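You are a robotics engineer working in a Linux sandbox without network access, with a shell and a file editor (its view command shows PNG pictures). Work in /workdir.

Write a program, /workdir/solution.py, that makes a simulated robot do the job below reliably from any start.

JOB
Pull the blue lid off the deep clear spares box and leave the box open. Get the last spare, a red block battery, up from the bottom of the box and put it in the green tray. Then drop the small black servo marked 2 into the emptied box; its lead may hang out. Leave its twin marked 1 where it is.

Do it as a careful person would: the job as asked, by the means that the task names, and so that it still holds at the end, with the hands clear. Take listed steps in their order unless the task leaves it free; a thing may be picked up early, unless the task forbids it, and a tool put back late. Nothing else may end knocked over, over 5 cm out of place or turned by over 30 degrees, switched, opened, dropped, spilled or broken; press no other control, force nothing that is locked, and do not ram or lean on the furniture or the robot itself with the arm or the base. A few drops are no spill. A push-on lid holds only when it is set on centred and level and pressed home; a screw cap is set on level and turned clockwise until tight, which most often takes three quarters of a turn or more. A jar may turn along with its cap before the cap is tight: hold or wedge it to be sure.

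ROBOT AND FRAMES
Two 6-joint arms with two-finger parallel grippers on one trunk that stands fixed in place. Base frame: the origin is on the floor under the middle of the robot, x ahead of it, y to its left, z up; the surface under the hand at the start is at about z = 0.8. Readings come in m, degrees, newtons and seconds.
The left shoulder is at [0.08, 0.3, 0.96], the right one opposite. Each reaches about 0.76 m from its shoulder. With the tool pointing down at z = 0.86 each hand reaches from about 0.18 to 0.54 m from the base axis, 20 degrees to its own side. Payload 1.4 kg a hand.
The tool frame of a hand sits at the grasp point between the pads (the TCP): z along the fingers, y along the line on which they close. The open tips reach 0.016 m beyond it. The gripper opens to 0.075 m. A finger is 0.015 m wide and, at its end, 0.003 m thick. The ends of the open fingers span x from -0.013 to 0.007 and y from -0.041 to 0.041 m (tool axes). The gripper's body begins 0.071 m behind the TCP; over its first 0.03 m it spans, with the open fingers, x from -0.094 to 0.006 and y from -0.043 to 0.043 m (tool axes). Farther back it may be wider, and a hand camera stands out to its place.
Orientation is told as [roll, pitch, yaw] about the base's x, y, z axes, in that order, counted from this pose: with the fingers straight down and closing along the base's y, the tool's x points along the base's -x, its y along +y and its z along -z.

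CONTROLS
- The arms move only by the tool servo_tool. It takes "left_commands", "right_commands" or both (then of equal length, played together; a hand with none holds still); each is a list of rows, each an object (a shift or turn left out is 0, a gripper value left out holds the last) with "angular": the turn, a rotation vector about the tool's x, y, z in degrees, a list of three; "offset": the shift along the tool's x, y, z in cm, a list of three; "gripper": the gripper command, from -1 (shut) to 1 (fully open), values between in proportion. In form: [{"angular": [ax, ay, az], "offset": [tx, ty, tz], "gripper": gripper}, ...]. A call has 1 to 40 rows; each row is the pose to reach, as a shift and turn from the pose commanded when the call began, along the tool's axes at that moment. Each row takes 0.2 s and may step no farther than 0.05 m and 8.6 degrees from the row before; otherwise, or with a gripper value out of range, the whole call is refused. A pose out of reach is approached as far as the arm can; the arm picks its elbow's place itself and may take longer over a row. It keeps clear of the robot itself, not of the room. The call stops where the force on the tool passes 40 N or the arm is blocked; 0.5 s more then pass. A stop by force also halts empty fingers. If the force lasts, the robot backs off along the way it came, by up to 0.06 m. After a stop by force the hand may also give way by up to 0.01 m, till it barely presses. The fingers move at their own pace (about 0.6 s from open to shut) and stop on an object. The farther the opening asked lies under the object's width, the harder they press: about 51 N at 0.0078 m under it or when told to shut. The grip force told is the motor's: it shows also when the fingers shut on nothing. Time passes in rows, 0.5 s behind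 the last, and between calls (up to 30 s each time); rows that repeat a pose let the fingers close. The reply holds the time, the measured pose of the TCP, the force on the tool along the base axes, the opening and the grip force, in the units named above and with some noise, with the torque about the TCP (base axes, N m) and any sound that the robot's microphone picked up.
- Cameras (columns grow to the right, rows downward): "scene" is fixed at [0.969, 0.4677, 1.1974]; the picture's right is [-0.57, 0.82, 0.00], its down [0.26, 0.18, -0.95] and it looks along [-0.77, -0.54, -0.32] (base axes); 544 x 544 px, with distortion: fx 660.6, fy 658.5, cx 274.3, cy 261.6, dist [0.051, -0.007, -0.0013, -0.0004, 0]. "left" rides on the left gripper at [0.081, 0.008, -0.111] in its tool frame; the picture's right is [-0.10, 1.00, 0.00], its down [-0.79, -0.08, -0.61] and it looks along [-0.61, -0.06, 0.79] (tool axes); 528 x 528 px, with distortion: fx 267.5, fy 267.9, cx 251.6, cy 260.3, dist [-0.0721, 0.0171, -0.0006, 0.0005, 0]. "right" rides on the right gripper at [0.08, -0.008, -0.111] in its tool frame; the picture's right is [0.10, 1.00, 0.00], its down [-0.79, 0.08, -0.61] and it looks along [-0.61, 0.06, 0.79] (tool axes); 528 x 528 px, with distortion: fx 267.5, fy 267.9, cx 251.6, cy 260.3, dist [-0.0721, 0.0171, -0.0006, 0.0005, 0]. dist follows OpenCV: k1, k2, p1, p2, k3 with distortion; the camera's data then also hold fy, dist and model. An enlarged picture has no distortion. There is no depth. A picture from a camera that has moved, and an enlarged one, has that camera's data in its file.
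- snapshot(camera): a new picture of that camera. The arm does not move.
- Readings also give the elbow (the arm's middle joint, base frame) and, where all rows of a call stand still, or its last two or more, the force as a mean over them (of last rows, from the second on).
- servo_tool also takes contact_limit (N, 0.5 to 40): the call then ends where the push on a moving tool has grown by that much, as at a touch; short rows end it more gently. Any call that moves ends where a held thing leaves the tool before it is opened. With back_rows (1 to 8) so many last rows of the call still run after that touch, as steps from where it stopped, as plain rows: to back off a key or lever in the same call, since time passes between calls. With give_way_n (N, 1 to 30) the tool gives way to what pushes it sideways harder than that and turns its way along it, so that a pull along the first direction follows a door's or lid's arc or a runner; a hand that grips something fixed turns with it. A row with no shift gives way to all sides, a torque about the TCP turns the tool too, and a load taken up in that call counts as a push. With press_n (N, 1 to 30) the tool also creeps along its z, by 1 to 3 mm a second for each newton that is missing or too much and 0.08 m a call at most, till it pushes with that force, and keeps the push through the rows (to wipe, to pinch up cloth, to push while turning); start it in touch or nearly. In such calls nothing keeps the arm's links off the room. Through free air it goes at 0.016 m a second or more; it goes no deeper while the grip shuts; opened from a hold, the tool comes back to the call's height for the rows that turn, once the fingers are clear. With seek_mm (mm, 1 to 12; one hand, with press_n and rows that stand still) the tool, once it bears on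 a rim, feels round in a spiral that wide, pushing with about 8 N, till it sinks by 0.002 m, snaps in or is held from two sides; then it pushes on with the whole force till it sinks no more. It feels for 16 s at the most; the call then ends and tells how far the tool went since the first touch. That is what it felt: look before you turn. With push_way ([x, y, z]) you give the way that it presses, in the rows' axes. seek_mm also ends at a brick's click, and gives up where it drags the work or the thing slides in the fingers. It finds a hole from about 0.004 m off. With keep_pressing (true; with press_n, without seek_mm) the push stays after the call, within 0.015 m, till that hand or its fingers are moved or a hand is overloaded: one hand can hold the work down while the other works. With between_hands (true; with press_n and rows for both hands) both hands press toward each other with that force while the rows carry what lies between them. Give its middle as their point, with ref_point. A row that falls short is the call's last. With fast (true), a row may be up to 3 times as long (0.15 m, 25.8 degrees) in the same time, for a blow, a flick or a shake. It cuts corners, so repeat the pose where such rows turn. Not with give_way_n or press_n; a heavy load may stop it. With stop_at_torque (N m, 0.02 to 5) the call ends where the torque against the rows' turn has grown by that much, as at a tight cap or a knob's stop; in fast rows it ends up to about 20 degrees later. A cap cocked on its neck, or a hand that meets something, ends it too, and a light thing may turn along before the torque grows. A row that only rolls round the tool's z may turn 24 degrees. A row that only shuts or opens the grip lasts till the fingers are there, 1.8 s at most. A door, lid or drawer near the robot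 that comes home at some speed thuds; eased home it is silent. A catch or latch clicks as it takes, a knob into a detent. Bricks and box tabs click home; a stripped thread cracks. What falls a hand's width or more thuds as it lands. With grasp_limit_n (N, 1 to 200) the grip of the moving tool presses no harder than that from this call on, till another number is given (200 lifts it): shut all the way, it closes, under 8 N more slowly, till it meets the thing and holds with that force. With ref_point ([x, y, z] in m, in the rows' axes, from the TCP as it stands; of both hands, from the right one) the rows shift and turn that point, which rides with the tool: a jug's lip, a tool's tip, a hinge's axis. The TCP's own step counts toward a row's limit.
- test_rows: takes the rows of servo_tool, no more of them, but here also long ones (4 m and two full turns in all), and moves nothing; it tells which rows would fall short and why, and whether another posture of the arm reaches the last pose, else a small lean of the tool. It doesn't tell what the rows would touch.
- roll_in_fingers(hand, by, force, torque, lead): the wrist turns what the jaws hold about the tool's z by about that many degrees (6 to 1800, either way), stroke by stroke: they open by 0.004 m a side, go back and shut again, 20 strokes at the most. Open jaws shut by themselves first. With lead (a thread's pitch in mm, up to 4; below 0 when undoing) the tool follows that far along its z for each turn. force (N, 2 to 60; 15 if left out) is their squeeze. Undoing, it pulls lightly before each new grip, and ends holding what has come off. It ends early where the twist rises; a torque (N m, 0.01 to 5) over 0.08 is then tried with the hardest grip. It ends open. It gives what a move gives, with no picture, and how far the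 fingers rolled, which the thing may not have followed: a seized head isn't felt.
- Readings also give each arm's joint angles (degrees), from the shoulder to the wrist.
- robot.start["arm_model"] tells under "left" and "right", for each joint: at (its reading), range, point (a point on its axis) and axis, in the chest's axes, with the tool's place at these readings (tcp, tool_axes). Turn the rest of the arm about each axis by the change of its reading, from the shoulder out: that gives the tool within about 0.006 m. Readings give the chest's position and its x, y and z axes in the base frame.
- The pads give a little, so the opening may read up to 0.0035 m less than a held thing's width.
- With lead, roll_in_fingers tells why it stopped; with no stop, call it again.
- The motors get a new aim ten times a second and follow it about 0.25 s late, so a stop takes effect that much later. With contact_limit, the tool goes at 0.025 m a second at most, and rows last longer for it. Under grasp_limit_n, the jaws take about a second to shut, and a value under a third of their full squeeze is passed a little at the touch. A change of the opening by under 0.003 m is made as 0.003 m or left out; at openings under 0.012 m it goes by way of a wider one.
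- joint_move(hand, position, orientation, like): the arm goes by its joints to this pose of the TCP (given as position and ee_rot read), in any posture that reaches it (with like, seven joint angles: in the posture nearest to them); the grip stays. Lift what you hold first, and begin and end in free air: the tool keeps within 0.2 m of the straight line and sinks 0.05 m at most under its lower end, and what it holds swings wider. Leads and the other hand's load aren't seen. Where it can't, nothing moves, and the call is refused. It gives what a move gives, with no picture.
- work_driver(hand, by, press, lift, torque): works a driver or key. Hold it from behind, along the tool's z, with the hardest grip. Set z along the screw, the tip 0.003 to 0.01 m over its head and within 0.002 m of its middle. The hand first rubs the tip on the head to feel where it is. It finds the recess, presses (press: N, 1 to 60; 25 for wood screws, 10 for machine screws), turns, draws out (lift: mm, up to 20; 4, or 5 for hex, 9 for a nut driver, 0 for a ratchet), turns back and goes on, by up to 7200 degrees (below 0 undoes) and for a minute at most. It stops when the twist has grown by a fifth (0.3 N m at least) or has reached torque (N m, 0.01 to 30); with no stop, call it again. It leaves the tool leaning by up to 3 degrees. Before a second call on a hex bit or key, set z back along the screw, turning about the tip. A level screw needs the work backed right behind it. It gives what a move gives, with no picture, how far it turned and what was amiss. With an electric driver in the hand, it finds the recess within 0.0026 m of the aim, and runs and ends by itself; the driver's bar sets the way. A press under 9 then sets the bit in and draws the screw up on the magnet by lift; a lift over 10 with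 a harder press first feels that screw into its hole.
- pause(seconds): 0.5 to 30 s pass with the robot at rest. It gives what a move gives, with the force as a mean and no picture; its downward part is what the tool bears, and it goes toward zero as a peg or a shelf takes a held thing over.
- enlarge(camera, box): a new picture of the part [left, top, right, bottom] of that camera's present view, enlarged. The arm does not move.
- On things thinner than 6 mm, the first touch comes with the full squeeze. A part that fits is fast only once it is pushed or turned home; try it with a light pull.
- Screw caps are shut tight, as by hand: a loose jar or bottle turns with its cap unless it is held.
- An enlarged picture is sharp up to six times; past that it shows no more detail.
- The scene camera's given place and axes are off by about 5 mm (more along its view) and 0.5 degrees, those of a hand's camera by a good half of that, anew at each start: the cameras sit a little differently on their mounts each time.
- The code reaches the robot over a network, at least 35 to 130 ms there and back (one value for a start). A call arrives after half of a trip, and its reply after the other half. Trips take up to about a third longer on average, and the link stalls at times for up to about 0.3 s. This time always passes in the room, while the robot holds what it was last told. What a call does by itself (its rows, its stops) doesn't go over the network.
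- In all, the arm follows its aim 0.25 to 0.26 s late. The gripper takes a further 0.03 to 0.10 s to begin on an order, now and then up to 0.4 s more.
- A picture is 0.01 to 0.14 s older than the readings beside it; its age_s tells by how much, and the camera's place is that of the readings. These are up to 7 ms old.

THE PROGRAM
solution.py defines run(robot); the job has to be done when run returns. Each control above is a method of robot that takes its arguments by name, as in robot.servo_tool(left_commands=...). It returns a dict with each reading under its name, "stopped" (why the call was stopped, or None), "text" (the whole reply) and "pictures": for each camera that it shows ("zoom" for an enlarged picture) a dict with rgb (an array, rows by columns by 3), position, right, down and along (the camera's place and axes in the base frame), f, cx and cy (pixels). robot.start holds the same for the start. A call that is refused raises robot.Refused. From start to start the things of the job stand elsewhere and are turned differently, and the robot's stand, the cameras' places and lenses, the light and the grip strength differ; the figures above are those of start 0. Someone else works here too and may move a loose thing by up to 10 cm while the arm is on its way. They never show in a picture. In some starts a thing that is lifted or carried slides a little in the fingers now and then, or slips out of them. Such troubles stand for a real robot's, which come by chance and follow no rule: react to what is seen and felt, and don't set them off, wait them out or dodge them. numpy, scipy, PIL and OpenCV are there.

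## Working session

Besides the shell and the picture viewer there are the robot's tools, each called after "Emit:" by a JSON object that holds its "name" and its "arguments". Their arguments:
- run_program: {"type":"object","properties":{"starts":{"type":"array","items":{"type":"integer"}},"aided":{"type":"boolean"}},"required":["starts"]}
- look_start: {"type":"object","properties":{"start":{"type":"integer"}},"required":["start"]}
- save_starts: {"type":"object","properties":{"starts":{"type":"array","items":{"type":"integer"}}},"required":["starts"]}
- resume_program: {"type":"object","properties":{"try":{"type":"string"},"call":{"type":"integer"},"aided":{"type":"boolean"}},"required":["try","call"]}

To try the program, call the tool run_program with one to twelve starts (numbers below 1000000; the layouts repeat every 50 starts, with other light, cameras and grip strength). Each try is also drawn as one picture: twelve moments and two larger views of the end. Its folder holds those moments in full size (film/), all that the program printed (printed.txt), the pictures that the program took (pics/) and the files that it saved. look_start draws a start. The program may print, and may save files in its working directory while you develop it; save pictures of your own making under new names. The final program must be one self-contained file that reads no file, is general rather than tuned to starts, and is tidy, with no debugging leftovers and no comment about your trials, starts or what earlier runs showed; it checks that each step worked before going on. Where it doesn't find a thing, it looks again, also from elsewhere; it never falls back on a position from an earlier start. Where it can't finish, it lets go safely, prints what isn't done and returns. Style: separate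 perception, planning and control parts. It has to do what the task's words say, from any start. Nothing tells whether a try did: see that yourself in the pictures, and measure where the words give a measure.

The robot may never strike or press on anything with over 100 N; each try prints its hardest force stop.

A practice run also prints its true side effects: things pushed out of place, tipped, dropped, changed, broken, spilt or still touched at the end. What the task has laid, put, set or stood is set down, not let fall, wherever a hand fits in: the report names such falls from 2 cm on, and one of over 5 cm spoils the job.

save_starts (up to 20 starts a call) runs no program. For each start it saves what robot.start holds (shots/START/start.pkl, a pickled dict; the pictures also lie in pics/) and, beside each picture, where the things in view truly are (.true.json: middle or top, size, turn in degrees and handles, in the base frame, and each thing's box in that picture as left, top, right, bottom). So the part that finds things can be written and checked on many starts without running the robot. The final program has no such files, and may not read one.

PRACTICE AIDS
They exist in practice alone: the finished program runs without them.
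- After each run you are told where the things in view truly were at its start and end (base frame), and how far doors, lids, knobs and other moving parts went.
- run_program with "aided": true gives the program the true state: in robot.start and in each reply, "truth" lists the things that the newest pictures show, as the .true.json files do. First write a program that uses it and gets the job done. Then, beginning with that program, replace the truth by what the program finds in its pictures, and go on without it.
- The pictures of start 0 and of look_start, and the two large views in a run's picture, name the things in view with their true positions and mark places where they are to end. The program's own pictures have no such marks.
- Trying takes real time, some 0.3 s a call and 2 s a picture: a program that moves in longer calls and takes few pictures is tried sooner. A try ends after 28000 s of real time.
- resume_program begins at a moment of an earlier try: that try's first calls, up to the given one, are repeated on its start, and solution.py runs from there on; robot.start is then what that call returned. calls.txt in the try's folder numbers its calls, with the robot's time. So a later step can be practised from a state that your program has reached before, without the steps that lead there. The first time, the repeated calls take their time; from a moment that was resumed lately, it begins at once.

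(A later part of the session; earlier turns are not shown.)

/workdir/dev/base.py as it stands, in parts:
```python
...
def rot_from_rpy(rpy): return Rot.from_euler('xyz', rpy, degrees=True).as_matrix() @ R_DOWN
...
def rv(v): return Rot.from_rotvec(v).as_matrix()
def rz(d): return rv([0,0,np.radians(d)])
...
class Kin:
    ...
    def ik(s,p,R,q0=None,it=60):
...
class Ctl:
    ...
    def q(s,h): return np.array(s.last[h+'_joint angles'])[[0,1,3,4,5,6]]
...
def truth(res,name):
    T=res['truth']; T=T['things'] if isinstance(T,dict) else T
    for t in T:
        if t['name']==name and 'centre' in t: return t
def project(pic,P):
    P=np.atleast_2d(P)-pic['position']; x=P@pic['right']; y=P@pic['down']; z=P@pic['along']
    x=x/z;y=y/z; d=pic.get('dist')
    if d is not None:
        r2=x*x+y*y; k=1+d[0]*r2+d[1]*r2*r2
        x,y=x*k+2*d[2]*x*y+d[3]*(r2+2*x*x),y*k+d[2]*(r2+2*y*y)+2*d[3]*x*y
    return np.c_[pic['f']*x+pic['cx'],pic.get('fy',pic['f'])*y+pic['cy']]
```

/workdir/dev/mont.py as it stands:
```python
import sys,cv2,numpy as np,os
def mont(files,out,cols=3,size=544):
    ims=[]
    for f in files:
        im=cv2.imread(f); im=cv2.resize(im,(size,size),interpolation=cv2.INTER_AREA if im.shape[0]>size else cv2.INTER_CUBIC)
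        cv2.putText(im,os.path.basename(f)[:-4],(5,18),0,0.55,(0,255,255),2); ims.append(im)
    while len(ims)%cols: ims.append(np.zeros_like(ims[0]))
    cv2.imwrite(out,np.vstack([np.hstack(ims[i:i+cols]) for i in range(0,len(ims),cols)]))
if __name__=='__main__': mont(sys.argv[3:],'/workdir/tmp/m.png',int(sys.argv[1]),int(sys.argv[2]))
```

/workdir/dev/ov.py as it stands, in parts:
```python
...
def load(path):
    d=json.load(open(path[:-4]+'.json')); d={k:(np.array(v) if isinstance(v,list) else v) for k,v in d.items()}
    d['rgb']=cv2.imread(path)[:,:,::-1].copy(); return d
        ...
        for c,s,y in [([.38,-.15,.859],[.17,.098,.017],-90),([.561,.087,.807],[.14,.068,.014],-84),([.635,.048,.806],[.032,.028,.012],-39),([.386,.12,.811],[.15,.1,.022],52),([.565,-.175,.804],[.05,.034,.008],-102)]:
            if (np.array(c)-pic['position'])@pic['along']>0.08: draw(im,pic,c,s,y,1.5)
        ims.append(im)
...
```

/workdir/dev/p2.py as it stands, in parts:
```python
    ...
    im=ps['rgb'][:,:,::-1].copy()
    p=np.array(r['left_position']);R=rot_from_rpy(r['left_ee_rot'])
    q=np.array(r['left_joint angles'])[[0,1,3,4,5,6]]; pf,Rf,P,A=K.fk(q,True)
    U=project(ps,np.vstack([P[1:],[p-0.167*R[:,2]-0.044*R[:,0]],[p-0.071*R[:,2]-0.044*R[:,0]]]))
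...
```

Emit:
{"name": "run_program", "arguments": {"starts": [0,2,13], "aided": true}}

```text
start 0: the program ran to its end; ended at 59 s after 46 calls; force stops 0; side effects: none; picture: runs/007_start0/film.png
truly, at the start (base frame, m): spares box middle [0.38, -0.15, 0.83], turned -90.0 degrees; block battery middle [0.38, -0.18, 0.828], turned -90.0 degrees; passed parts tray top [0.386, 0.12, 0.803], turned 52.0 degrees; number two micro servo middle [0.635, 0.048, 0.806], turned -39.0 degrees; lid middle [0.38, -0.15, 0.859], turned -90.0 degrees; brass standoff middle [0.547, 0.333, 0.802], turned -50.0 degrees; wire offcut middle [0.55, -0.361, 0.801], turned -80.0 degrees; passed parts tray middle [0.386, 0.12, 0.811], turned 52.0 degrees; small nylon gear middle [0.58, 0.27, 0.804], turned -90.0 degrees; wire offcut middle [0.585, -0.381, 0.801], turned -30.0 degrees; splitter board middle [0.565, -0.175, 0.804], turned -102.0 degrees; splitter board middle [0.64, -0.25, 0.804], turned -82.0 degrees; power bank middle [0.561, 0.087, 0.807], turned -84.0 degrees; big speed controller middle [0.635, 0.129, 0.805], turned -63.0 degrees; motor wire middle [0.621, 0.089, 0.803]; capacitor wire middle [0.636, 0.106, 0.803]
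truly, at the end (base frame, m): spares box middle [0.38, -0.15, 0.83], turned -90.0 degrees; block battery middle [0.38, -0.18, 0.828], turned -90.0 degrees; passed parts tray top [0.386, 0.12, 0.803], turned 52.0 degrees; number two micro servo middle [0.635, 0.048, 0.806], turned -39.0 degrees; power bank middle [0.561, 0.087, 0.807], turned -84.0 degrees; motor wire middle [0.621, 0.089, 0.803]; motor wire middle [0.627, 0.091, 0.804]; capacitor wire middle [0.636, 0.106, 0.803]; big speed controller middle [0.635, 0.129, 0.805], turned -63.0 degrees; passed parts tray middle [0.386, 0.12, 0.811], turned 52.0 degrees; cable tie middle [0.566, -0.035, 0.802], turned 91.0 degrees; number two servo shaft middle [0.65, 0.057, 0.806], turned to 20.0 degrees (shut -90.0, open 90.0); servo lead middle [0.617, -0.013, 0.803]; battery lead middle [0.674, 0.127, 0.802]; signal lead middle [0.677, 0.118, 0.803]; switch lead middle [0.684, 0.101, 0.804]
truly, parts that move: number two servo shaft turns from -90 (shut) to 90 (open) degrees: 20 at the start, 20 to 20 on the way, 20 at the end
0.5 -0.4] F=[-4.0, 2.1, -3.5] T=[-0.05, -0.07, -0.08] op=0.0749 gf=0.0 q=[ -6.1  -0.1 104.   65.6  89.2  -5.8] stop=None
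skip left -20 0 0.28 [0.3791 0.1225 0.9647] [28.1008 31.2691 68.0923 80.6346 89.9964  8.1047] 3.644435507697891e-06
t=31.4 left p=[0.3627 0.1603 0.9734] err [-1.5  2.6 -5.3] [0.6 0.7 0.7] F=[4.6, -1.7, 0.4] T=[0.08, 0.02, 0.07] op=0.0749 gf=0.1 q=[ 26.2  14.5  88.7  69.3  84.8 -32.8] stop=None
t=35.7 left p=[0.3777 0.1168 0.9666] err [-1.4 -0.7  1.9] [-0.2 -0.2 -0.5] F=[-3.2, 2.5, -0.6] T=[0.0, 0.02, -0.07] op=0.0749 gf=0.1 q=[25.1 27.9 72.8 79.  89.9 44.6] stop=None
t=41.2 left p=[0.3881 0.1277 0.9614] err [ 0.8  0.5 -3.3] [0.2 0.4 0.6] F=[6.9, -4.2, 2.0] T=[-0.02, 0.04, -0.01] op=0.0749 gf=0.0 q=[ 33.9  26.1  76.6  77.7  90.  -65.5] stop=None
skip left -50 15 0.3 [ 0.3427 -0.1055  1.0242] [55.127  68.512  16.     88.     91.3199  4.9541] 0.17853608137854285
t=44.9 left p=[ 0.3414 -0.1013  0.9878] err [-1.1  4.1  5.2] [-0.2  0.3 -0.3] F=[-1.9, 3.3, -1.9] T=[0.02, 0.07, -0.08] op=0.0749 gf=0.1 q=[55.1 38.1 52.6 64.4 91.7  4.6] stop=None
skip left -80 20 0.26 [ 0.3718 -0.1034  0.9872] [ 51.4685  67.303   16.      88.      80.5988 -27.0345] 0.1015151019710916
skip left -20 10 0.26 [ 0.3569 -0.1416  0.9935] [55.1789 85.125  16.     88.     95.7224 34.7783] 0.2672598014372959
skip left -50 10 0.22 [ 0.3764 -0.1458  0.9583] [54.5098 90.9364 16.     88.     90.7765  4.4469] 0.2409036677849785
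skip left -20 15 0.3 [0.5104 0.0979 0.9742] [24.1661 61.8053 16.     88.     91.0733  4.0282] 0.07493725950991853
t=48.5 left p=[0.5255 0.0916 0.932 ] err [-0.8 -0.5  2.6] [-0.2 -0.3 -0.5] F=[-11.8, 4.8, -3.7] T=[-0.05, -0.09, 0.01] op=0.0749 gf=0.1 q=[24.2 48.7 46.4 64.6 91.2  3.5] stop=None
t=51.2 left p=[0.5087 0.0997 0.9193] err [ 1.3  0.7 -1.1] [-0.2  0.3  0.1] F=[8.6, -3.4, 1.4] T=[0.1, 0.09, -0.05] op=0.0749 gf=0.1 q=[24.3 32.2 79.3 38.9 91.9  4. ] stop=None
skip left -20 25 0.21 [0.5425 0.0862 0.8963] [24.13   47.27   57.9688 49.814  91.7402  3.7481] 4.808847833460682e-06
t=53.9 left p=[0.5256 0.11   0.9285] err [-0.  -1.   3.2] [-0.2 -1.   0. ] F=[-0.8, 1.0, 0.4] T=[0.02, -0.03, 0.09] op=0.0749 gf=0.1 q=[ 21.1  39.5  64.1  51.6  82.3 -17.2] stop=None
t=57.3 left p=[0.5136 0.0788 0.9282] err [-0.   0.8  2.9] [-0.5 -0.3 -0.2] F=[-7.8, 5.4, -1.9] T=[-0.07, 0.0, -0.11] op=0.0749 gf=0.0 q=[ 27.5  41.5  60.4  55.1 100.9  25.3] stop=None
skip left -20 35 0.24 [0.5062 0.0994 0.9087] [24.779  27.8153 90.3397 26.9349 92.7349  3.9216] 1.464890180222376e-07

start 2: the program ran to its end; ended at 14 s after 13 calls; force stops 0; side effects: none; picture: runs/007_start2/film.png
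truly, at the start (base frame, m): spares box middle [0.48, -0.15, 0.83], turned -90.0 degrees; block battery middle [0.48, -0.18, 0.828], turned -90.0 degrees; passed parts tray top [0.405, 0.061, 0.803], turned -113.0 degrees; number two micro servo middle [0.735, 0.048, 0.806], turned -39.0 degrees; lid middle [0.48, -0.15, 0.859], turned -90.0 degrees; passed parts tray middle [0.405, 0.061, 0.811], turned -113.0 degrees; brass standoff middle [0.647, 0.333, 0.802], turned -50.0 degrees; wire offcut middle [0.65, -0.361, 0.801], turned -80.0 degrees; small nylon gear middle [0.68, 0.27, 0.804], turned -90.0 degrees; splitter board middle [0.665, -0.175, 0.804], turned -102.0 degrees; wire offcut middle [0.685, -0.381, 0.801], turned -30.0 degrees; power bank middle [0.661, 0.087, 0.807], turned -84.0 degrees; splitter board middle [0.74, -0.25, 0.804], turned -82.0 degrees; cable tie middle [0.666, -0.035, 0.802], turned 91.0 degrees; battery pack middle [0.685, 0.55, 0.829], turned -80.0 degrees; big speed controller middle [0.735, 0.129, 0.805], turned -63.0 degrees
truly, at the end (base frame, m): spares box middle [0.48, -0.15, 0.83], turned -90.0 degrees; block battery middle [0.48, -0.18, 0.828], turned -90.0 degrees; passed parts tray top [0.405, 0.061, 0.803], turned -113.0 degrees; number two micro servo middle [0.735, 0.048, 0.806], turned -39.0 degrees; passed parts tray middle [0.405, 0.061, 0.811], turned -113.0 degrees; lid middle [0.48, -0.15, 0.859], turned -90.0 degrees; power bank middle [0.661, 0.087, 0.807], turned -84.0 degrees; cable tie middle [0.666, -0.035, 0.802], turned 91.0 degrees; wire offcut middle [0.65, -0.361, 0.801], turned -80.0 degrees; motor wire middle [0.721, 0.089, 0.803]; small nylon gear middle [0.68, 0.27, 0.804], turned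 -90.0 degrees; motor wire middle [0.727, 0.091, 0.804]; brass standoff middle [0.647, 0.333, 0.802], turned -50.0 degrees; capacitor wire middle [0.733, 0.106, 0.802]; big speed controller middle [0.735, 0.129, 0.805], turned -63.0 degrees; servo lead middle [0.717, -0.013, 0.803]
truly, parts that move: number two servo shaft turns from -90 (shut) to 90 (open) degrees: 20 at the start, 20 to 20 on the way, 20 at the end
28.6 86.9 29.8 91.3  2.1] stop=None
skip right 25 25 0.28 [0.5997 0.0476 0.9471] [33.1537 98.3377 16.     88.     93.4177  7.3614] 0.3770519718386687
skip right 25 30 0.24 [0.6163 0.0553 0.9138] [33.1053 99.1638 16.     88.     94.0187  6.9846] 0.384238325975554
skip right 25 35 0.22 [0.6228 0.0583 0.8968] [33.1986 94.8251 16.     88.     94.6647  6.685 ] 0.396052362759772
t=10.6 right p=[ 0.3299 -0.3322  0.9756] err [-0.1 -2.2 -4.4] [-0.   0.7  0.2] F=[-4.0, 0.2, -3.5] T=[0.04, -0.06, 0.03] op=0.075 gf=0.1 q=[ -6.4   0.9 103.8  66.   88.9  -6.6] stop=None
skip left -20 0 0.28 [0.3981 0.0635 0.9647] [33.5339 46.3671 42.9361 88.     90.0021 13.5339] 0.014792129029680356
t=13.0 left p=[0.3825 0.1009 0.9796] err [-0.7  2.2  0.9] [ 0.1 -0.4  0.6] F=[-7.0, 4.9, -3.2] T=[-0.01, -0.12, 0.09] op=0.075 gf=0.0 q=[ 32.8  24.2  74.3  72.3  85.9 -26.3] stop=None
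skip left 20 0 0.28 [0.3981 0.0585 0.9647] [30.8212 41.2354 51.9365 86.8184 90.0021 50.8212] 1.4812279502006706e-07
skip left -100 0 0.28 [0.4063 0.0682 0.9647] [ 39.0818  39.3497  55.1178  85.5229  90.0021 -60.9182] 5.195666679130296e-07
skip left -50 15 0.3 [ 0.4427 -0.1055  1.0242] [46.6507 86.0238 16.     88.     89.1382 -3.2311] 0.323192160626016
skip left -50 25 0.26 [ 0.4425 -0.1054  0.9826] [46.4595 75.0634 16.     88.     88.5087 -3.2024] 0.21114028822355702
skip left -80 20 0.26 [ 0.4718 -0.1034  0.9872] [ 43.4945  85.8865  16.      88.      78.2982 -34.733 ] 0.3135435456867603
skip left -20 10 0.26 [ 0.4569 -0.1416  0.9935] [47.3928 98.6728 16.     88.     94.5663 27.0516] 0.37162585100858275
skip left -50 10 0.22 [ 0.4764 -0.1458  0.9583] [47.0135 98.6023 16.     88.     89.4868 -2.9402] 0.41271594663242356
skip left -20 15 0.3 [0.6104 0.0979 0.9742] [20.1626 94.8477 16.     88.     90.0439  0.1572] 0.32077970275372825
skip left -20 20 0.25 [0.6263 0.0921 0.9294] [20.162  92.1892 16.     88.     90.0571  0.1518] 0.33647912628552773
skip left -20 30 0.25 [0.6074 0.099  0.9204] [20.1769 69.7167 16.     69.357  90.0901  0.1532] 0.03545107806499378
skip left -20 25 0.21 [0.6425 0.0862 0.8963] [20.1613 92.9348 16.     88.     90.0696  0.1456] 0.33622602552605996
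skip left -40 25 0.25 [0.6256 0.111  0.9253] [ 17.3526  90.1767  16.      88.      80.663  -20.6399] 0.2590919253343114
skip left 0 25 0.25 [0.6136 0.078  0.9253] [22.9817 90.2308 16.     88.     99.472  20.95  ] 0.259517651787898
skip left -20 35 0.24 [0.6062 0.0994 0.9087] [20.1822 51.9736 49.9661 43.0507 90.1061  0.1494] 1.543135763033087e-07

start 13: the program ran to its end; ended at 39 s after 31 calls; force stops 0; side effects: none; picture: runs/007_start13/film.png
truly, at the start (base frame, m): spares box middle [0.43, -0.1, 0.83], turned -90.0 degrees; block battery middle [0.43, -0.13, 0.828], turned -90.0 degrees; passed parts tray top [0.446, 0.115, 0.803], turned 81.0 degrees; number two micro servo middle [0.685, 0.098, 0.806], turned -39.0 degrees; lid middle [0.43, -0.1, 0.859], turned -90.0 degrees; passed parts tray middle [0.446, 0.115, 0.811], turned 81.0 degrees; wire offcut middle [0.6, -0.311, 0.801], turned -80.0 degrees; brass standoff middle [0.597, 0.383, 0.802], turned -50.0 degrees; small nylon gear middle [0.63, 0.32, 0.804], turned -90.0 degrees; power bank middle [0.611, 0.137, 0.807], turned -84.0 degrees; splitter board middle [0.615, -0.125, 0.804], turned -102.0 degrees; big speed controller middle [0.685, 0.179, 0.805], turned -63.0 degrees; splitter board middle [0.69, -0.2, 0.804], turned -82.0 degrees; motor wire middle [0.671, 0.139, 0.803]; motor wire middle [0.677, 0.141, 0.804]; capacitor wire middle [0.686, 0.156, 0.803]
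truly, at the end (base frame, m): spares box middle [0.43, -0.1, 0.83], turned -90.0 degrees; block battery middle [0.43, -0.13, 0.828], turned -90.0 degrees; passed parts tray top [0.446, 0.115, 0.803], turned 81.0 degrees; number two micro servo middle [0.685, 0.098, 0.806], turned -39.0 degrees; power bank middle [0.611, 0.137, 0.807], turned -84.0 degrees; motor wire middle [0.671, 0.139, 0.803]; motor wire middle [0.677, 0.141, 0.804]; passed parts tray middle [0.446, 0.115, 0.811], turned 81.0 degrees; capacitor wire middle [0.686, 0.156, 0.803]; big speed controller middle [0.685, 0.179, 0.805], turned -63.0 degrees; cable tie middle [0.616, 0.015, 0.802], turned 91.0 degrees; number two servo shaft middle [0.7, 0.107, 0.806], turned to 20.0 degrees (shut -90.0, open 90.0); servo lead middle [0.667, 0.037, 0.803]; battery lead middle [0.724, 0.177, 0.802]; signal lead middle [0.727, 0.168, 0.803]; switch lead middle [0.734, 0.151, 0.804]
truly, parts that move: number two servo shaft turns from -90 (shut) to 90 (open) degrees: 20 at the start, 20 to 20 on the way, 20 at the end
630758219895
skip right 25 35 0.22 [0.5728 0.1083 0.8968] [39.847  95.2117 16.     88.     98.418  12.1607] 0.34666122990115245
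t=22.5 right p=[ 0.3253 -0.3277  0.9772] err [-4.7  2.3 -2.8] [-0.2  0.6 -0.2] F=[2.3, 1.2, -0.9] T=[-0.09, -0.04, -0.05] op=0.075 gf=0.0 q=[ -5.5  -0.3 104.6  66.3  89.3  -5.3] stop=None
skip left -20 0 0.28 [0.4391 0.1175 0.9647] [25.1783 51.3204 33.4616 88.     90.0009  5.1874] 0.03976361298286929
t=24.9 left p=[0.4254 0.153  0.9811] err [1.2 0.3 2.4] [ 0.1 -0.3  0.7] F=[-9.0, 2.9, -3.1] T=[0.0, -0.1, 0.07] op=0.075 gf=0.1 q=[ 23.2  28.   68.4  75.3  84.3 -35.7] stop=None
skip left 20 0 0.28 [0.4391 0.1125 0.9647] [22.3156 45.9807 43.5821 88.     90.0007 42.3246] 0.013383812558857257
skip left -100 0 0.28 [0.4473 0.1222 0.9647] [ 30.233   40.3408  53.4006  86.2615  90.0009 -69.758 ] 5.826832207073284e-07
skip left -50 15 0.3 [ 0.3927 -0.0555  1.0242] [46.9109 69.8203 16.     88.     89.2034 -2.9729] 0.09401883002713739
t=28.2 left p=[ 0.3903 -0.0559  0.9891] err [-2.2 -0.5  6.5] [-0.2 -0.3 -0.2] F=[3.4, -3.5, 2.8] T=[0.05, 0.08, -0.1] op=0.075 gf=0.0 q=[47.  36.  56.  62.6 88.7 -2.9] stop=None
skip left -80 20 0.26 [ 0.4218 -0.0534  0.9872] [ 43.2855  64.7886  16.      88.      78.2085 -34.9923] 0.09747480671682272
skip left -20 10 0.26 [ 0.4069 -0.0916  0.9935] [47.7331 80.4941 16.     88.     94.6255 27.3871] 0.25398145117099524
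skip left -50 10 0.22 [ 0.4264 -0.0958  0.9583] [47.2877 89.2816 16.     88.     89.5318 -2.6628] 0.2224919994159775
skip left -20 15 0.3 [0.5604 0.1479 0.9742] [16.9174 77.5987 16.     88.     89.2053 -2.9667] 0.18727633984085562
skip left -20 20 0.25 [0.5763 0.1421 0.9294] [16.9285 75.789  16.     88.     88.9524 -2.8749] 0.1011490937969676
t=31.9 left p=[0.5537 0.1471 0.9237] err [-3.7 -1.9  3.3] [ 0.3  0.  -0.5] F=[-7.0, 2.4, -1.6] T=[0.03, 0.03, -0.03] op=0.075 gf=0.0 q=[17.  38.2 68.5 43.3 88.4 -3.2] stop=None
skip left -20 25 0.21 [0.5925 0.1362 0.8963] [16.942  58.7624 36.8299 59.4417 88.7101 -2.7631] 3.2242793183819686e-06
t=34.6 left p=[0.5749 0.1593 0.9279] err [-0.7 -1.7  2.6] [-0.1 -0.3  0.3] F=[-14.2, 2.0, -3.6] T=[0.03, -0.09, 0.1] op=0.075 gf=0.0 q=[ 13.9  51.7  42.6  62.5  79.4 -23.7] stop=None
t=37.9 left p=[0.5635 0.1297 0.9204] err [-0.1  1.7 -4.9] [ 0.   0.3 -0.2] F=[2.4, -0.1, -0.2] T=[-0.04, 0.03, -0.1] op=0.075 gf=0.1 q=[19.8 50.5 46.4 59.6 98.1 17.8] stop=None
skip left -20 35 0.24 [0.5562 0.1494 0.9087] [16.492  34.3464 80.1681 30.5388 87.991  -2.8658] 3.0151556442830665e-06
```

```bash
cd /workdir; cat > dev/col.py <<'EOF'
import sys; sys.path.insert(0,'/workdir/dev')
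from ov import *
rows=[]
for s in range(50):
    d=pickle.load(open(f'shots/{s}/start.pkl','rb'))
    out=[]
    for c in ['scene','right','left']:
        rgb=d['pictures'][c]['rgb']; hsv=cv2.cvtColor(rgb,cv2.COLOR_RGB2HSV)
        for n,(lo,hi) in {'lid':(95,130),'passed parts tray':(45,90)}.items():
            for t in json.load(open(f'shots/{s}/pics/000_{c}.true.json'))['things']:
                if t['name']==n and 'box' in t:
                    l,tp,r,b=t['box']; h=hsv[tp:b,l:r].reshape(-1,3); m=(h[:,0]>lo)&(h[:,0]<hi)&(h[:,1]>60)
                    if m.sum()>300: rows.append((n,c,*np.percentile(h[m],[3,50,97],axis=0).T.ravel()))
for n in ['lid','passed parts tray']:
    a=np.array([r[2:] for r in rows if r[0]==n]); print(n,len(a)); print(a.min(0)); print(np.median(a,0)); print(a.max(0))
EOF
python3 dev/col.py; cd runs/007_start0/pics; python3 ../../../dev/mont.py 4 400 $(ls 0*_right.png 0*_left.png | grep -v 000)
```

```text
lid 100
[105. 109. 109.  65. 101. 121.   9.  34.  52.]
[109.    110.    111.     89.    138.    151.     66.    131.    153.395]
[110. 111. 113. 106. 156. 209. 108. 174. 198.]
passed parts tray 69
[ 49.    61.    65.    71.    94.   131.18   4.    13.    31.  ]
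[ 56.    69.    71.    85.   124.   159.    39.41  79.   124.  ]
[ 68.  74.  83.  97. 175. 255.  66. 131. 177.]
```

View /workdir/tmp/m.png

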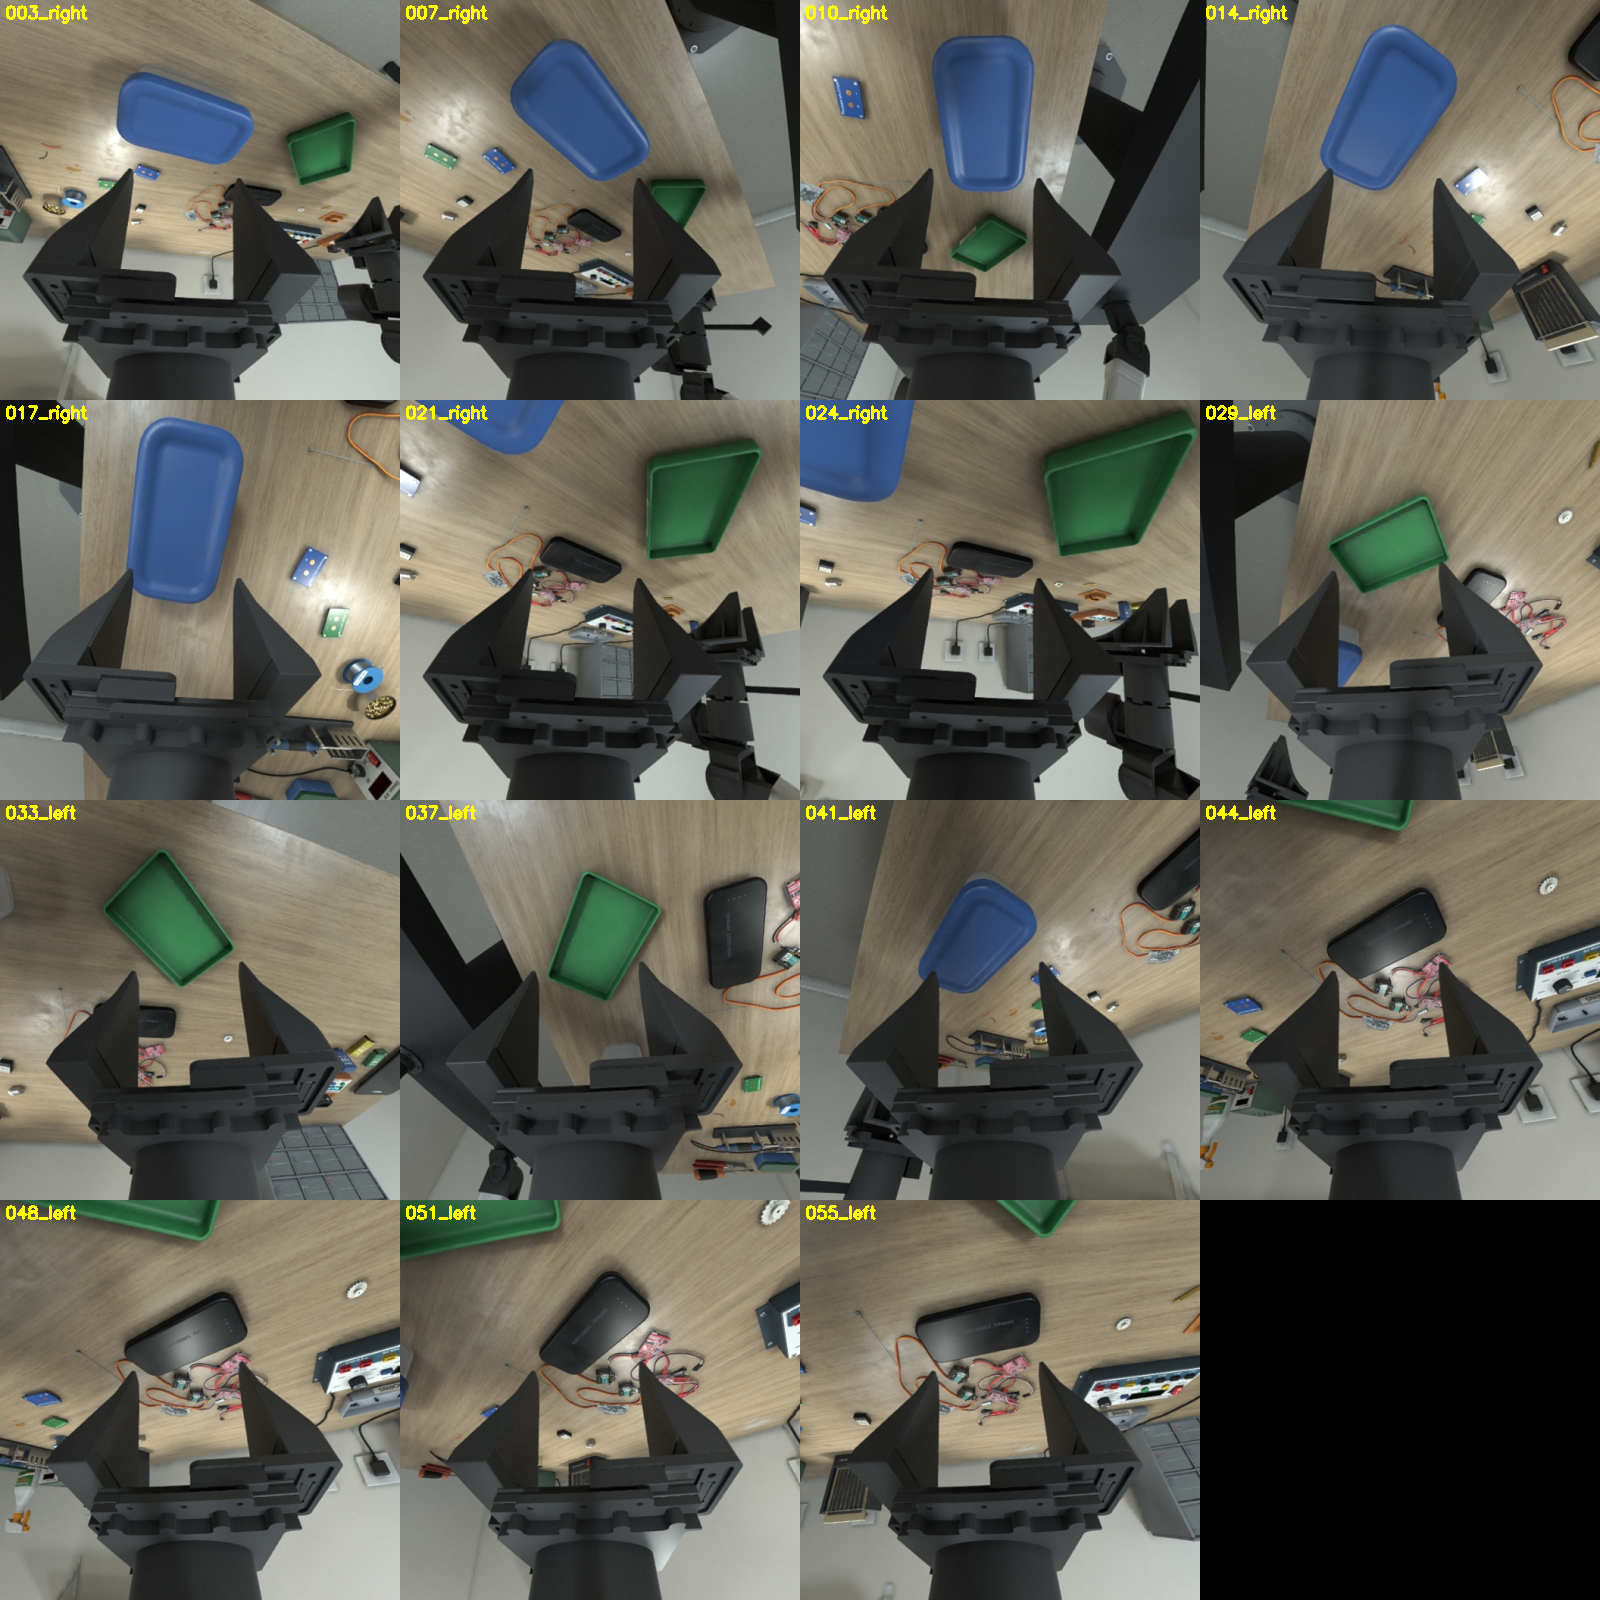

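```bash
cd /workdir; cat > dev/sil.py <<'EOF'
from scipy import ndimage
def Kmat(pic): return np.array([[pic['f'],0,pic['cx']],[0,pic.get('fy',pic['f']),pic['cy']],[0,0,1.0]])
def undist(pic,uv):
    d=pic.get('dist'); d=np.zeros(5) if d is None else np.array(d,float)
    return cv2.undistortPointsIter(np.array(uv,float).reshape(-1,1,2),Kmat(pic),d,None,None,(3,20,1e-8)).reshape(-1,2)
def campose(pic):
    return np.array(pic['position'],float),Rot.from_matrix(np.array([pic['right'],pic['down'],pic['along']]).T).as_matrix()
def ring(a,b,r,z,n=8):
    t=np.linspace(0,np.pi/2,n); out=[]
    for k,(sx,sy) in enumerate([(1,1),(-1,1),(-1,-1),(1,-1)]):
        out.append(np.c_[sx*(a-r)+r*np.cos(t+k*np.pi/2),sy*(b-r)+r*np.sin(t+k*np.pi/2),np.full(n,z)])
    return np.vstack(out)
def lid_model(r=0.026,e=0.004,a=0.085,b=0.049,z0=0.051,z1=0.068):
    return np.vstack([ring(a,b,r,z0)]+[ring(a-e*(1-np.cos(t)),b-e*(1-np.cos(t)),r-e*(1-np.cos(t)),z1-e+e*np.sin(t)) for t in np.radians([0,30,60,90])])
def tray_model(r=0.008,i=0.002):
    return np.vstack([ring(.075,.05,r,0.0215),ring(.075-i,.05-i,r,0.0)])
def hull_dist(P2,obs):
    H=cv2.convexHull(P2.astype(np.float32),returnPoints=False).ravel(); A=P2[H]; E=np.roll(A,-1,0)-A
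    N=np.c_[E[:,1],-E[:,0]]/np.maximum(np.linalg.norm(E,axis=1),1e-12)[:,None]
    if np.sum(N*(A-A.mean(0)))<0:N=-N
    return (obs@N.T-np.sum(A*N,1)).max(1)
def edge_points(pic,mask,score,blocked=None,step=3):
    cs,_=cv2.findContours(mask.astype(np.uint8),cv2.RETR_EXTERNAL,cv2.CHAIN_APPROX_NONE)
    c=max(cs,key=len)[:,0].astype(float); cs=ndimage.gaussian_filter1d(c,2.5,axis=0,mode='wrap')
    t=np.roll(cs,-1,0)-np.roll(cs,1,0); n=np.c_[t[:,1],-t[:,0]]/np.maximum(np.linalg.norm(t,axis=1),1e-9)[:,None]
    if np.sum(n*(cs-cs.mean(0)))<0:n=-n
    cs,n=cs[::step],n[::step]; s=np.arange(-4,4.01,0.5)
    S=cs[:,None]+s[None,:,None]*n[:,None]; h,w=mask.shape
    prof=ndimage.map_coordinates(score,[S[...,1],S[...,0]],order=1,mode='nearest')
    g=np.maximum(-np.diff(prof,axis=1),0)**2; sm=(s[1:]+s[:-1])/2
    off=(g*sm).sum(1)/np.maximum(g.sum(1),1e-9); P=cs+n*off[:,None]
    out=cs+4*n
    ok=(out.min(1)>1)&(out[:,0]<w-2)&(out[:,1]<h-2)
    if blocked is not None:
        o=np.clip(out.round().astype(int),0,h-1); ok&=~blocked[o[:,1],o[:,0]]
    return P[ok]
def biggest(mask):
    n,l,st,_=cv2.connectedComponentsWithStats(mask.astype(np.uint8))
    if n<2: return None
    return l==1+np.argmax(st[1:,4])
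def outline(pic,kind):
    rgb=pic['rgb']; hsv=cv2.cvtColor(cv2.GaussianBlur(rgb,(0,0),0.8),cv2.COLOR_RGB2HSV); f=rgb.astype(np.float32)
    if kind=='lid': m=(hsv[...,0]>100)&(hsv[...,0]<120)&(hsv[...,1]>70)&(hsv[...,2]>22); sc=f[...,2]-f[...,0]
    else: m=(hsv[...,0]>50)&(hsv[...,0]<88)&(hsv[...,1]>70)&(hsv[...,2]>15); sc=f[...,1]-f[...,0]
    m=biggest(cv2.morphologyEx(m.astype(np.uint8),cv2.MORPH_OPEN,np.ones((3,3))))
    if m is None or m.sum()<1500: return None
    dark=(hsv[...,2]<70)&(hsv[...,1]<60)
    return edge_points(pic,m,sc,dark)
def place(M,x,y,yaw): return M@rz(yaw).T+[x,y,0.8]
def to_cam(P,c,R):
    Q=(P-c)@R; return Q[:,:2]/np.maximum(Q[:,2:],0.01)
EOF
cat > dev/p3.py <<'EOF'
import sys; sys.path.insert(0,'/workdir/dev')
from ov import *
exec(open('dev/sil.py').read())
# lid shape from enlarged views
pics=[load('runs/005_start0/pics/001_zoom.png'),load('runs/005_start0/pics/011_right.png'),load('runs/007_start0/pics/010_right.png'),load('runs/007_start0/pics/003_right.png'),load('runs/005_start0/pics/008_zoom.png')]
obs=[undist(p,outline(p,'lid')) for p in pics]
def res(x):
    M=place(lid_model(x[0],x[1]),.38,-.15,90); out=[]
    for i,(p,o) in enumerate(zip(pics,obs)):
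        c,R=campose(p); d=x[2+6*i:8+6*i]
        out.append(hull_dist(to_cam(M,c+d[:3],rv(d[3:])@R),o)*p['f']); out.append(d[:3]/0.03*0.3); out.append(d[3:]/0.1*0.3)
    return np.concatenate(out)
x=np.r_[0.026,0.004,np.zeros(6*len(pics))]
r=least_squares(res,x,x_scale=0.01); r=least_squares(res,r.x,x_scale=0.01,loss='soft_l1',f_scale=0.5)
print(r.x[:2],np.std(r.fun)); print(r.x[2:].reshape(-1,6)*[1000,1000,1000,57.3,57.3,57.3])
M=place(lid_model(*r.x[:2]),.38,-.15,90)
ims=[]
for i,(p,o) in enumerate(zip(pics,obs)):
    c,R=campose(p); d=r.x[2+6*i:8+6*i]; R=rv(d[3:])@R
    print(np.std(hull_dist(to_cam(M,c+d[:3],R),o)*p['f']))
    p2=dict(p,position=c+d[:3],right=R[:,0],down=R[:,1],along=R[:,2])
    im=cv2.resize(p['rgb'][:,:,::-1],None,fx=1.5,fy=1.5)
    for u in project(p2,M): cv2.circle(im,tuple(((u+.5)*1.5-.5).round().astype(int)),1,(0,255,255),-1)
    for u in project(p2,place(np.vstack([ring(.072,.036,.018,0.001),ring(.077,.041,.02,0.051)]),.38,-.15,90)): cv2.circle(im,tuple(((u+.5)*1.5-.5).round().astype(int)),1,(0,0,255),-1)
    ims.append(im[:792,:792])
cv2.imwrite('tmp/m.png',np.hstack([ims[0],ims[4]]))
EOF
python3 dev/p3.py
```

```text
[0.0298 0.0019] 0.840836072171122
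[[  9.4034   6.7869  -4.6443   0.3197   0.1468  -0.0685]
 [-11.3229  15.3881  -5.6736  -0.1174  -3.3863  -5.8283]
 [-22.492   -2.3099  -0.6526   0.2185  -2.0261  -5.7341]
 [-14.3686  14.3571  -4.8497   1.8418  -2.077   -5.3505]
 [ 36.4594  -4.723   -4.6708   0.2197   2.6102   9.6992]]
0.2648498424104121
0.3002443183225425
0.13250456786529685
0.29620223994603484
1.7076399995137876
```

View /workdir/tmp/m.png

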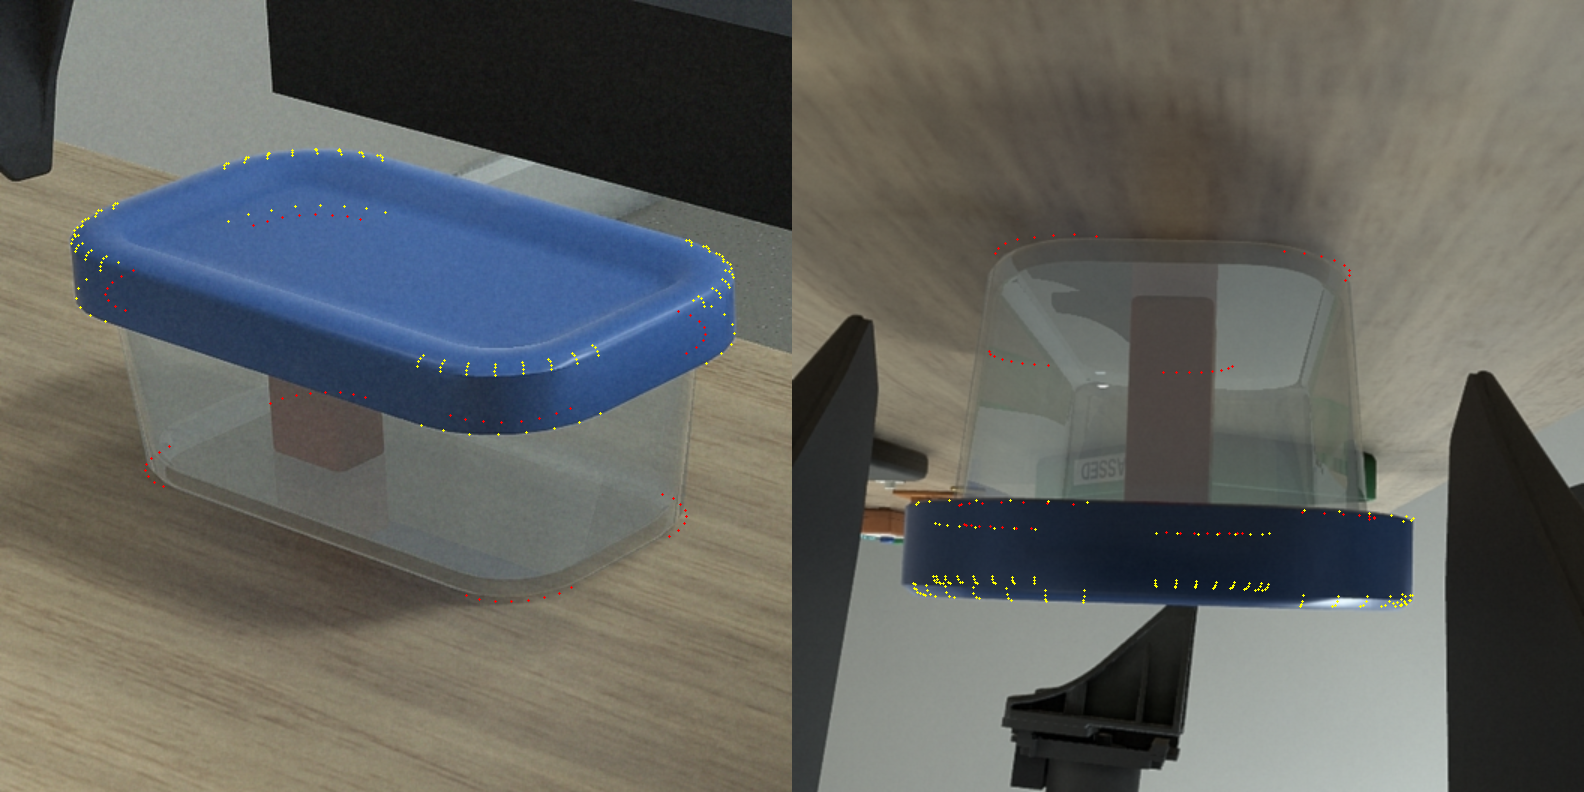

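```bash
cd /workdir; cat > dev/p4.py <<'EOF'
import sys; sys.path.insert(0,'/workdir/dev')
from ov import *
exec(open('dev/sil.py').read())
def pb_model(): return np.vstack([ring(.07-i,.034-i,.016-i,z) for i,z in [(0.003,0),(0,0.004),(0,0.010),(0.003,0.014)]])
def pb_outline(pic,u):
    rgb=pic['rgb']; hsv=cv2.cvtColor(cv2.GaussianBlur(rgb,(0,0),0.8),cv2.COLOR_RGB2HSV)
    m=cv2.morphologyEx((hsv[...,2]<55).astype(np.uint8),cv2.MORPH_OPEN,np.ones((5,5)))
    m[GM]=0
    n,l,st,cen=cv2.connectedComponentsWithStats(m)
    ok=[i for i in range(1,n) if st[i,4]>1500 and np.linalg.norm(cen[i]-u)<110]
    if not ok: return None
    i=min(ok,key=lambda i:np.linalg.norm(cen[i]-u)); m=np.zeros_like(m)
    cv2.fillConvexPoly(m,cv2.convexHull(np.argwhere(l==i)[:,::-1].astype(np.int32)),1)
    return edge_points(pic,m,-rgb[...,0].astype(np.float32),GM)
for run in sys.argv[1:]:
  start,log=pickle.load(open(run+'/log.pkl','rb'))
  L=truth(start,'lid')['centre']; T=truth(start,'passed parts tray')
  print(run)
  for h,r,pic in log:
    GM=cv2.dilate((np.median([cv2.cvtColor(pickle.load(open(f'shots/{s}/start.pkl','rb'))['pictures'][h]['rgb'],cv2.COLOR_RGB2GRAY) for s in range(5)],axis=0)<80).astype(np.uint8),np.ones((15,15)))>0
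    K=Kin(start,h); q=np.array(r[h+'_joint angles'])[[0,1,3,4,5,6]]
    p=np.array(r[h+'_position']);Rt=rot_from_rpy(r[h+'_ee_rot']); c,R=campose(pic)
    obs=[]
    for kind,M in [('lid',place(lid_model(.03,.003),L[0],L[1],90)),('tray',place(tray_model(),*T['centre'][:2],T['yaw']))]:
        o=outline(pic,kind)
        if o is not None and len(o)>20 and np.linalg.norm(project(pic,M.mean(0))[0]-o.mean(0))<200: obs.append((kind,M,undist(pic,o)))
    M=place(pb_model(),L[0]+.181,L[1]+.237,-84); o=pb_outline(pic,project(pic,M.mean(0))[0]) if (M.mean(0)-c)@R[:,2]>0.1 else None
    if o is not None and len(o)>50: obs.append(('pb',M,undist(pic,o)))
    def res(x): return np.concatenate([hull_dist(to_cam(M,c+x[:3],rv(x[3:])@R),o)*pic['f'] for k,M,o in obs]+[x[:3]/.03,x[3:]/.1])
    s=least_squares(res,np.zeros(6),x_scale=.01,loss='soft_l1',f_scale=3); s=least_squares(res,s.x,x_scale=.01,loss='cauchy',f_scale=.7)
    x=s.x; dR=rv(x[3:]); pt=c+x[:3]+dR@(p-c); qt,e=K.ik(pt,dR@Rt,q)
    print(h[0],q.round(0),'dp',np.round((pt-p)*1000,1),'dr',np.degrees(x[3:]).round(1),'dq',(qt-q).round(1),round(e,3),[k for k,_,_ in obs],np.median(np.abs(s.fun)).round(2))
EOF
python3 dev/p4.py runs/007_start0 runs/007_start2 runs/007_start13
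```

```text
runs/007_start0
r [ 26.  -3. 103.  61.  92.   6.] dp [-6.5  7.5 -0.1] dr [ 1.6 -1.8 -5.2] dq [ 2.  -2.6  2.7 -2.2  1.9  7. ] 0.0 ['lid', 'tray'] 0.18
r [ 25.  14.  87.  70.  86. -25.] dp [-9.5  5.4  0.1] dr [ 0.3 -1.4 -5.4] dq [ 1.5 -2.7  3.4 -2.5  1.5  6.9] 0.0 ['lid', 'tray', 'pb'] 0.13
r [ 32.  23.  77.  79.  90. -58.] dp [-9.2 -1.4 -1.2] dr [ 0.  -1.5 -5.8] dq [ 0.6 -2.5  3.7 -2.4  0.9  6.3] 0.0 ['lid', 'tray'] 0.1
r [17. 20. 82. 78. 90. 77.] dp [ 5.9  3.3 -1.1] dr [-0.2 -2.5 -5.3] dq [ 0.6 -1.6  2.2 -2.9  1.1  6. ] 0.0 ['lid'] 0.07
r [ 2. 18. 96. 68. 71. 81.] dp [ 8.6 -1.6 -1.9] dr [-0.7  0.4 -5. ] dq [-0.2 -0.   0.2 -1.4  0.5  5.1] 0.0 ['lid'] 0.06
r [38. 30. 74. 51. 89. -2.] dp [-9.3  5.3 -0.4] dr [ 1.8 -0.5 -5.6] dq [ 1.3 -2.5  4.3 -3.3  1.9  6.6] 0.0 ['tray', 'pb'] 0.21
r [41. 23. 96. 28. 96.  9.] dp [-7.9  5.2 -0. ] dr [ 2.9 -0.2 -5. ] dq [ 1.2 -1.6  2.9 -2.6  1.8  6.3] 0.0 ['tray', 'pb'] 0.18
l [ 26.  14.  89.  69.  85. -33.] dp [ 2.5  8.9 -1.4] dr [4.6 3.4 0.6] dq [-0.2  4.5 -5.1  5.6  2.6  0. ] 0.0 ['tray'] 0.11
l [25. 28. 73. 79. 90. 45.] dp [ 4.7 11.  -0.3] dr [ 4.7  4.  -0.2] dq [-0.6  6.  -8.6  8.1  2.6 -0.7] 0.0 ['tray'] 0.07
l [ 34.  26.  77.  78.  90. -66.] dp [ 5.2  6.7 -0.7] dr [5.3 3.4 0.6] dq [-0.2  6.3 -8.1  7.7  2.5  0.5] 0.0 ['tray', 'pb'] 0.27
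l [55. 38. 53. 64. 92.  5.] dp [ 9.9 17.9 -9.9] dr [6.8 1.5 1. ] dq [-1.2  6.2 -9.6  9.7  2.5 -1.1] 0.0 ['lid'] 0.14
l [24. 49. 47. 65. 91.  4.] dp [ 1.3 11.3 -7.5] dr [3.5 5.  0.7] dq [ -0.8  11.2 -19.9  14.7   1.1  -0.5] 0.0 ['pb'] 0.19
l [24. 32. 80. 39. 92.  4.] dp [ 46.1 -23.2 -75.2] dr [-17.1 -33.6 -31.5] dq [ -7.1   5.9  33.3 -72.9 -30.4 -23.5] 0.0 ['pb'] 0.78
l [ 21.  40.  64.  52.  82. -17.] dp [-14.  -12.1   6.7] dr [13.  1.  5.] dq [  6.4   6.2 -12.9  13.   14.9   6.3] 0.0 ['pb'] 0.38
l [ 28.  42.  60.  55. 101.  25.] dp [ 4.  14.7 -4.4] dr [3.4 5.4 0.8] dq [ -1.6   8.  -13.9  12.2   0.3  -0.9] 0.0 ['pb'] 0.15
runs/007_start2
r [19. 17. 81. 63. 89. -0.] dp [-4.4 -1.   3.7] dr [ 1.  -3.3  2.8] dq [ 0.  -4.3  5.4 -4.4 -0.8 -2.7] 0.0 ['lid', 'tray'] 0.1
r [30. 39. 60. 57. 86. -8.] dp [-1.4 -1.   4.1] dr [ 0.9 -2.8  2.8] dq [ 0.  -3.6  5.8 -4.8 -0.6 -2.8] 0.0 ['lid', 'tray', 'pb'] 0.13
r [33. 29. 87. 30. 91.  2.] dp [-2.8 -0.5  4.6] dr [ 0.3 -2.7  2.8] dq [ 0.2 -2.8  4.1 -3.9 -0.5 -2.8] 0.0 ['lid', 'tray', 'pb'] 0.17
l [ 33.  24.  74.  72.  86. -26.] dp [-4.8  2.7  0.2] dr [ 0.9 -1.1  2.8] dq [ 0.5 -1.8  2.6 -1.4  1.8  3. ] 0.0 ['lid', 'tray'] 0.17
runs/007_start13
r [30. 12. 86. 63. 93. 10.] dp [-10.5  -4.5   6.4] dr [-0.1 -2.8  0.8] dq [ 0.9 -4.7  4.5 -2.1  1.4 -0.5] 0.0 ['lid', 'tray'] 0.14
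r [ 28.  30.  64.  76.  87. -21.] dp [-5.2 -3.6  8.2] dr [-0.8 -2.7  0.7] dq [ 0.7 -3.7  3.7 -2.1  2.1 -0.3] 0.0 ['lid', 'tray'] 0.2
r [ 9. 30. 80. 71. 70. 88.] dp [-7.3  5.1  9.1] dr [-0.9 -2.4  1. ] dq [ 1.4 -3.4  2.4 -1.4  1.3  0.4] 0.0 ['lid', 'tray'] 0.12
r [36. 48. 44. 63. 88. -3.] dp [-5.3 -8.3  4.4] dr [ 0.4 -2.1  0.6] dq [-0.2 -6.2 10.4 -6.1  0.4 -1.1] 0.0 ['tray', 'pb'] 0.14
r [39. 35. 77. 34. 95.  7.] dp [-6.1 -8.   2.6] dr [ 0.5 -1.9  0.8] dq [-0.2 -3.9  6.3 -4.3  0.2 -1.3] 0.0 ['tray', 'pb'] 0.24
l [ 23.  28.  68.  75.  84. -36.] dp [ 5.6  9.8 -7.6] dr [2.5 3.  1.9] dq [-1.1  4.5 -5.1  4.3  1.3  0.6] 0.0 ['lid', 'tray'] 0.2
l [47. 36. 56. 63. 89. -3.] dp [ 9.1 14.8 -9. ] dr [4.2 1.8 1.9] dq [-1.4  4.1 -5.7  5.9  1.6 -0.3] 0.0 ['lid'] 0.21
l [17. 38. 68. 43. 88. -3.] dp [  3.4   9.6 -10.8] dr [1.6 3.4 2.2] dq [-0.9  4.4 -6.   5.5  1.2  0.9] 0.0 ['tray', 'pb'] 0.16
l [ 14.  52.  42.  63.  79. -24.] dp [  0.3   6.9 -10.7] dr [2.  3.7 2.2] dq [ -0.3   7.1 -11.8   8.4   1.7   1.4] 0.0 ['tray', 'pb'] 0.33
l [20. 50. 46. 60. 98. 18.] dp [ 3.5 15.8 -7.8] dr [0.7 4.9 1.7] dq [ -2.1   9.4 -16.6  12.1  -0.9   0. ] 0.0 ['pb'] 0.18
```

```bash
cd /workdir; cat > dev/omap.py <<'EOF'
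import sys; sys.path.insert(0,'/workdir/dev')
from ov import *
exec(open('/workdir/dev/sil.py').read())
def withpose(pic,c,R): return dict(pic,position=c,right=R[:,0],down=R[:,1],along=R[:,2])
def ortho(pic,x0,y0,nx,ny,res,z=0.802):
    X,Y=np.meshgrid(x0-np.arange(nx)*res,y0-np.arange(ny)*res,indexing='ij')
    P=np.c_[X.ravel(),Y.ravel(),np.full(X.size,z)]
    Q=(P-pic['position']); d=Q@pic['along']; bad=(d<0.02)|(np.abs(Q@pic['right'])>1.3*d)|(np.abs(Q@pic['down'])>1.3*d)
    U=project(pic,P).astype(np.float32); U[bad]=-10
    return cv2.remap(pic['rgb'],U[:,0].reshape(nx,ny),U[:,1].reshape(nx,ny),cv2.INTER_CUBIC)
if __name__=='__main__':
    ims=[]
    for s in (30,2):
        d=pickle.load(open(f'shots/{s}/start.pkl','rb')); pic=d['pictures']['scene']
        T={t['name']:t for t in json.load(open(f'shots/{s}/pics/000_scene.true.json'))['things'] if 'centre' in t}
        S=np.array(T['number two micro servo']['centre'])
        im=ortho(pic,S[0]+0.12,S[1]+0.15,750,800,0.0004)[:,:,::-1].copy()
        for k in range(-3,4):
            cv2.line(im,(375+125*k,0),(375+125*k,750),(255,255,0),1); cv2.line(im,(0,300+125*k),(800,300+125*k),(255,255,0),1)
        ims.append(im)
    cv2.imwrite('tmp/m.png',np.hstack(ims))
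EOF
python3 dev/omap.py
```

```text
(no output)
```

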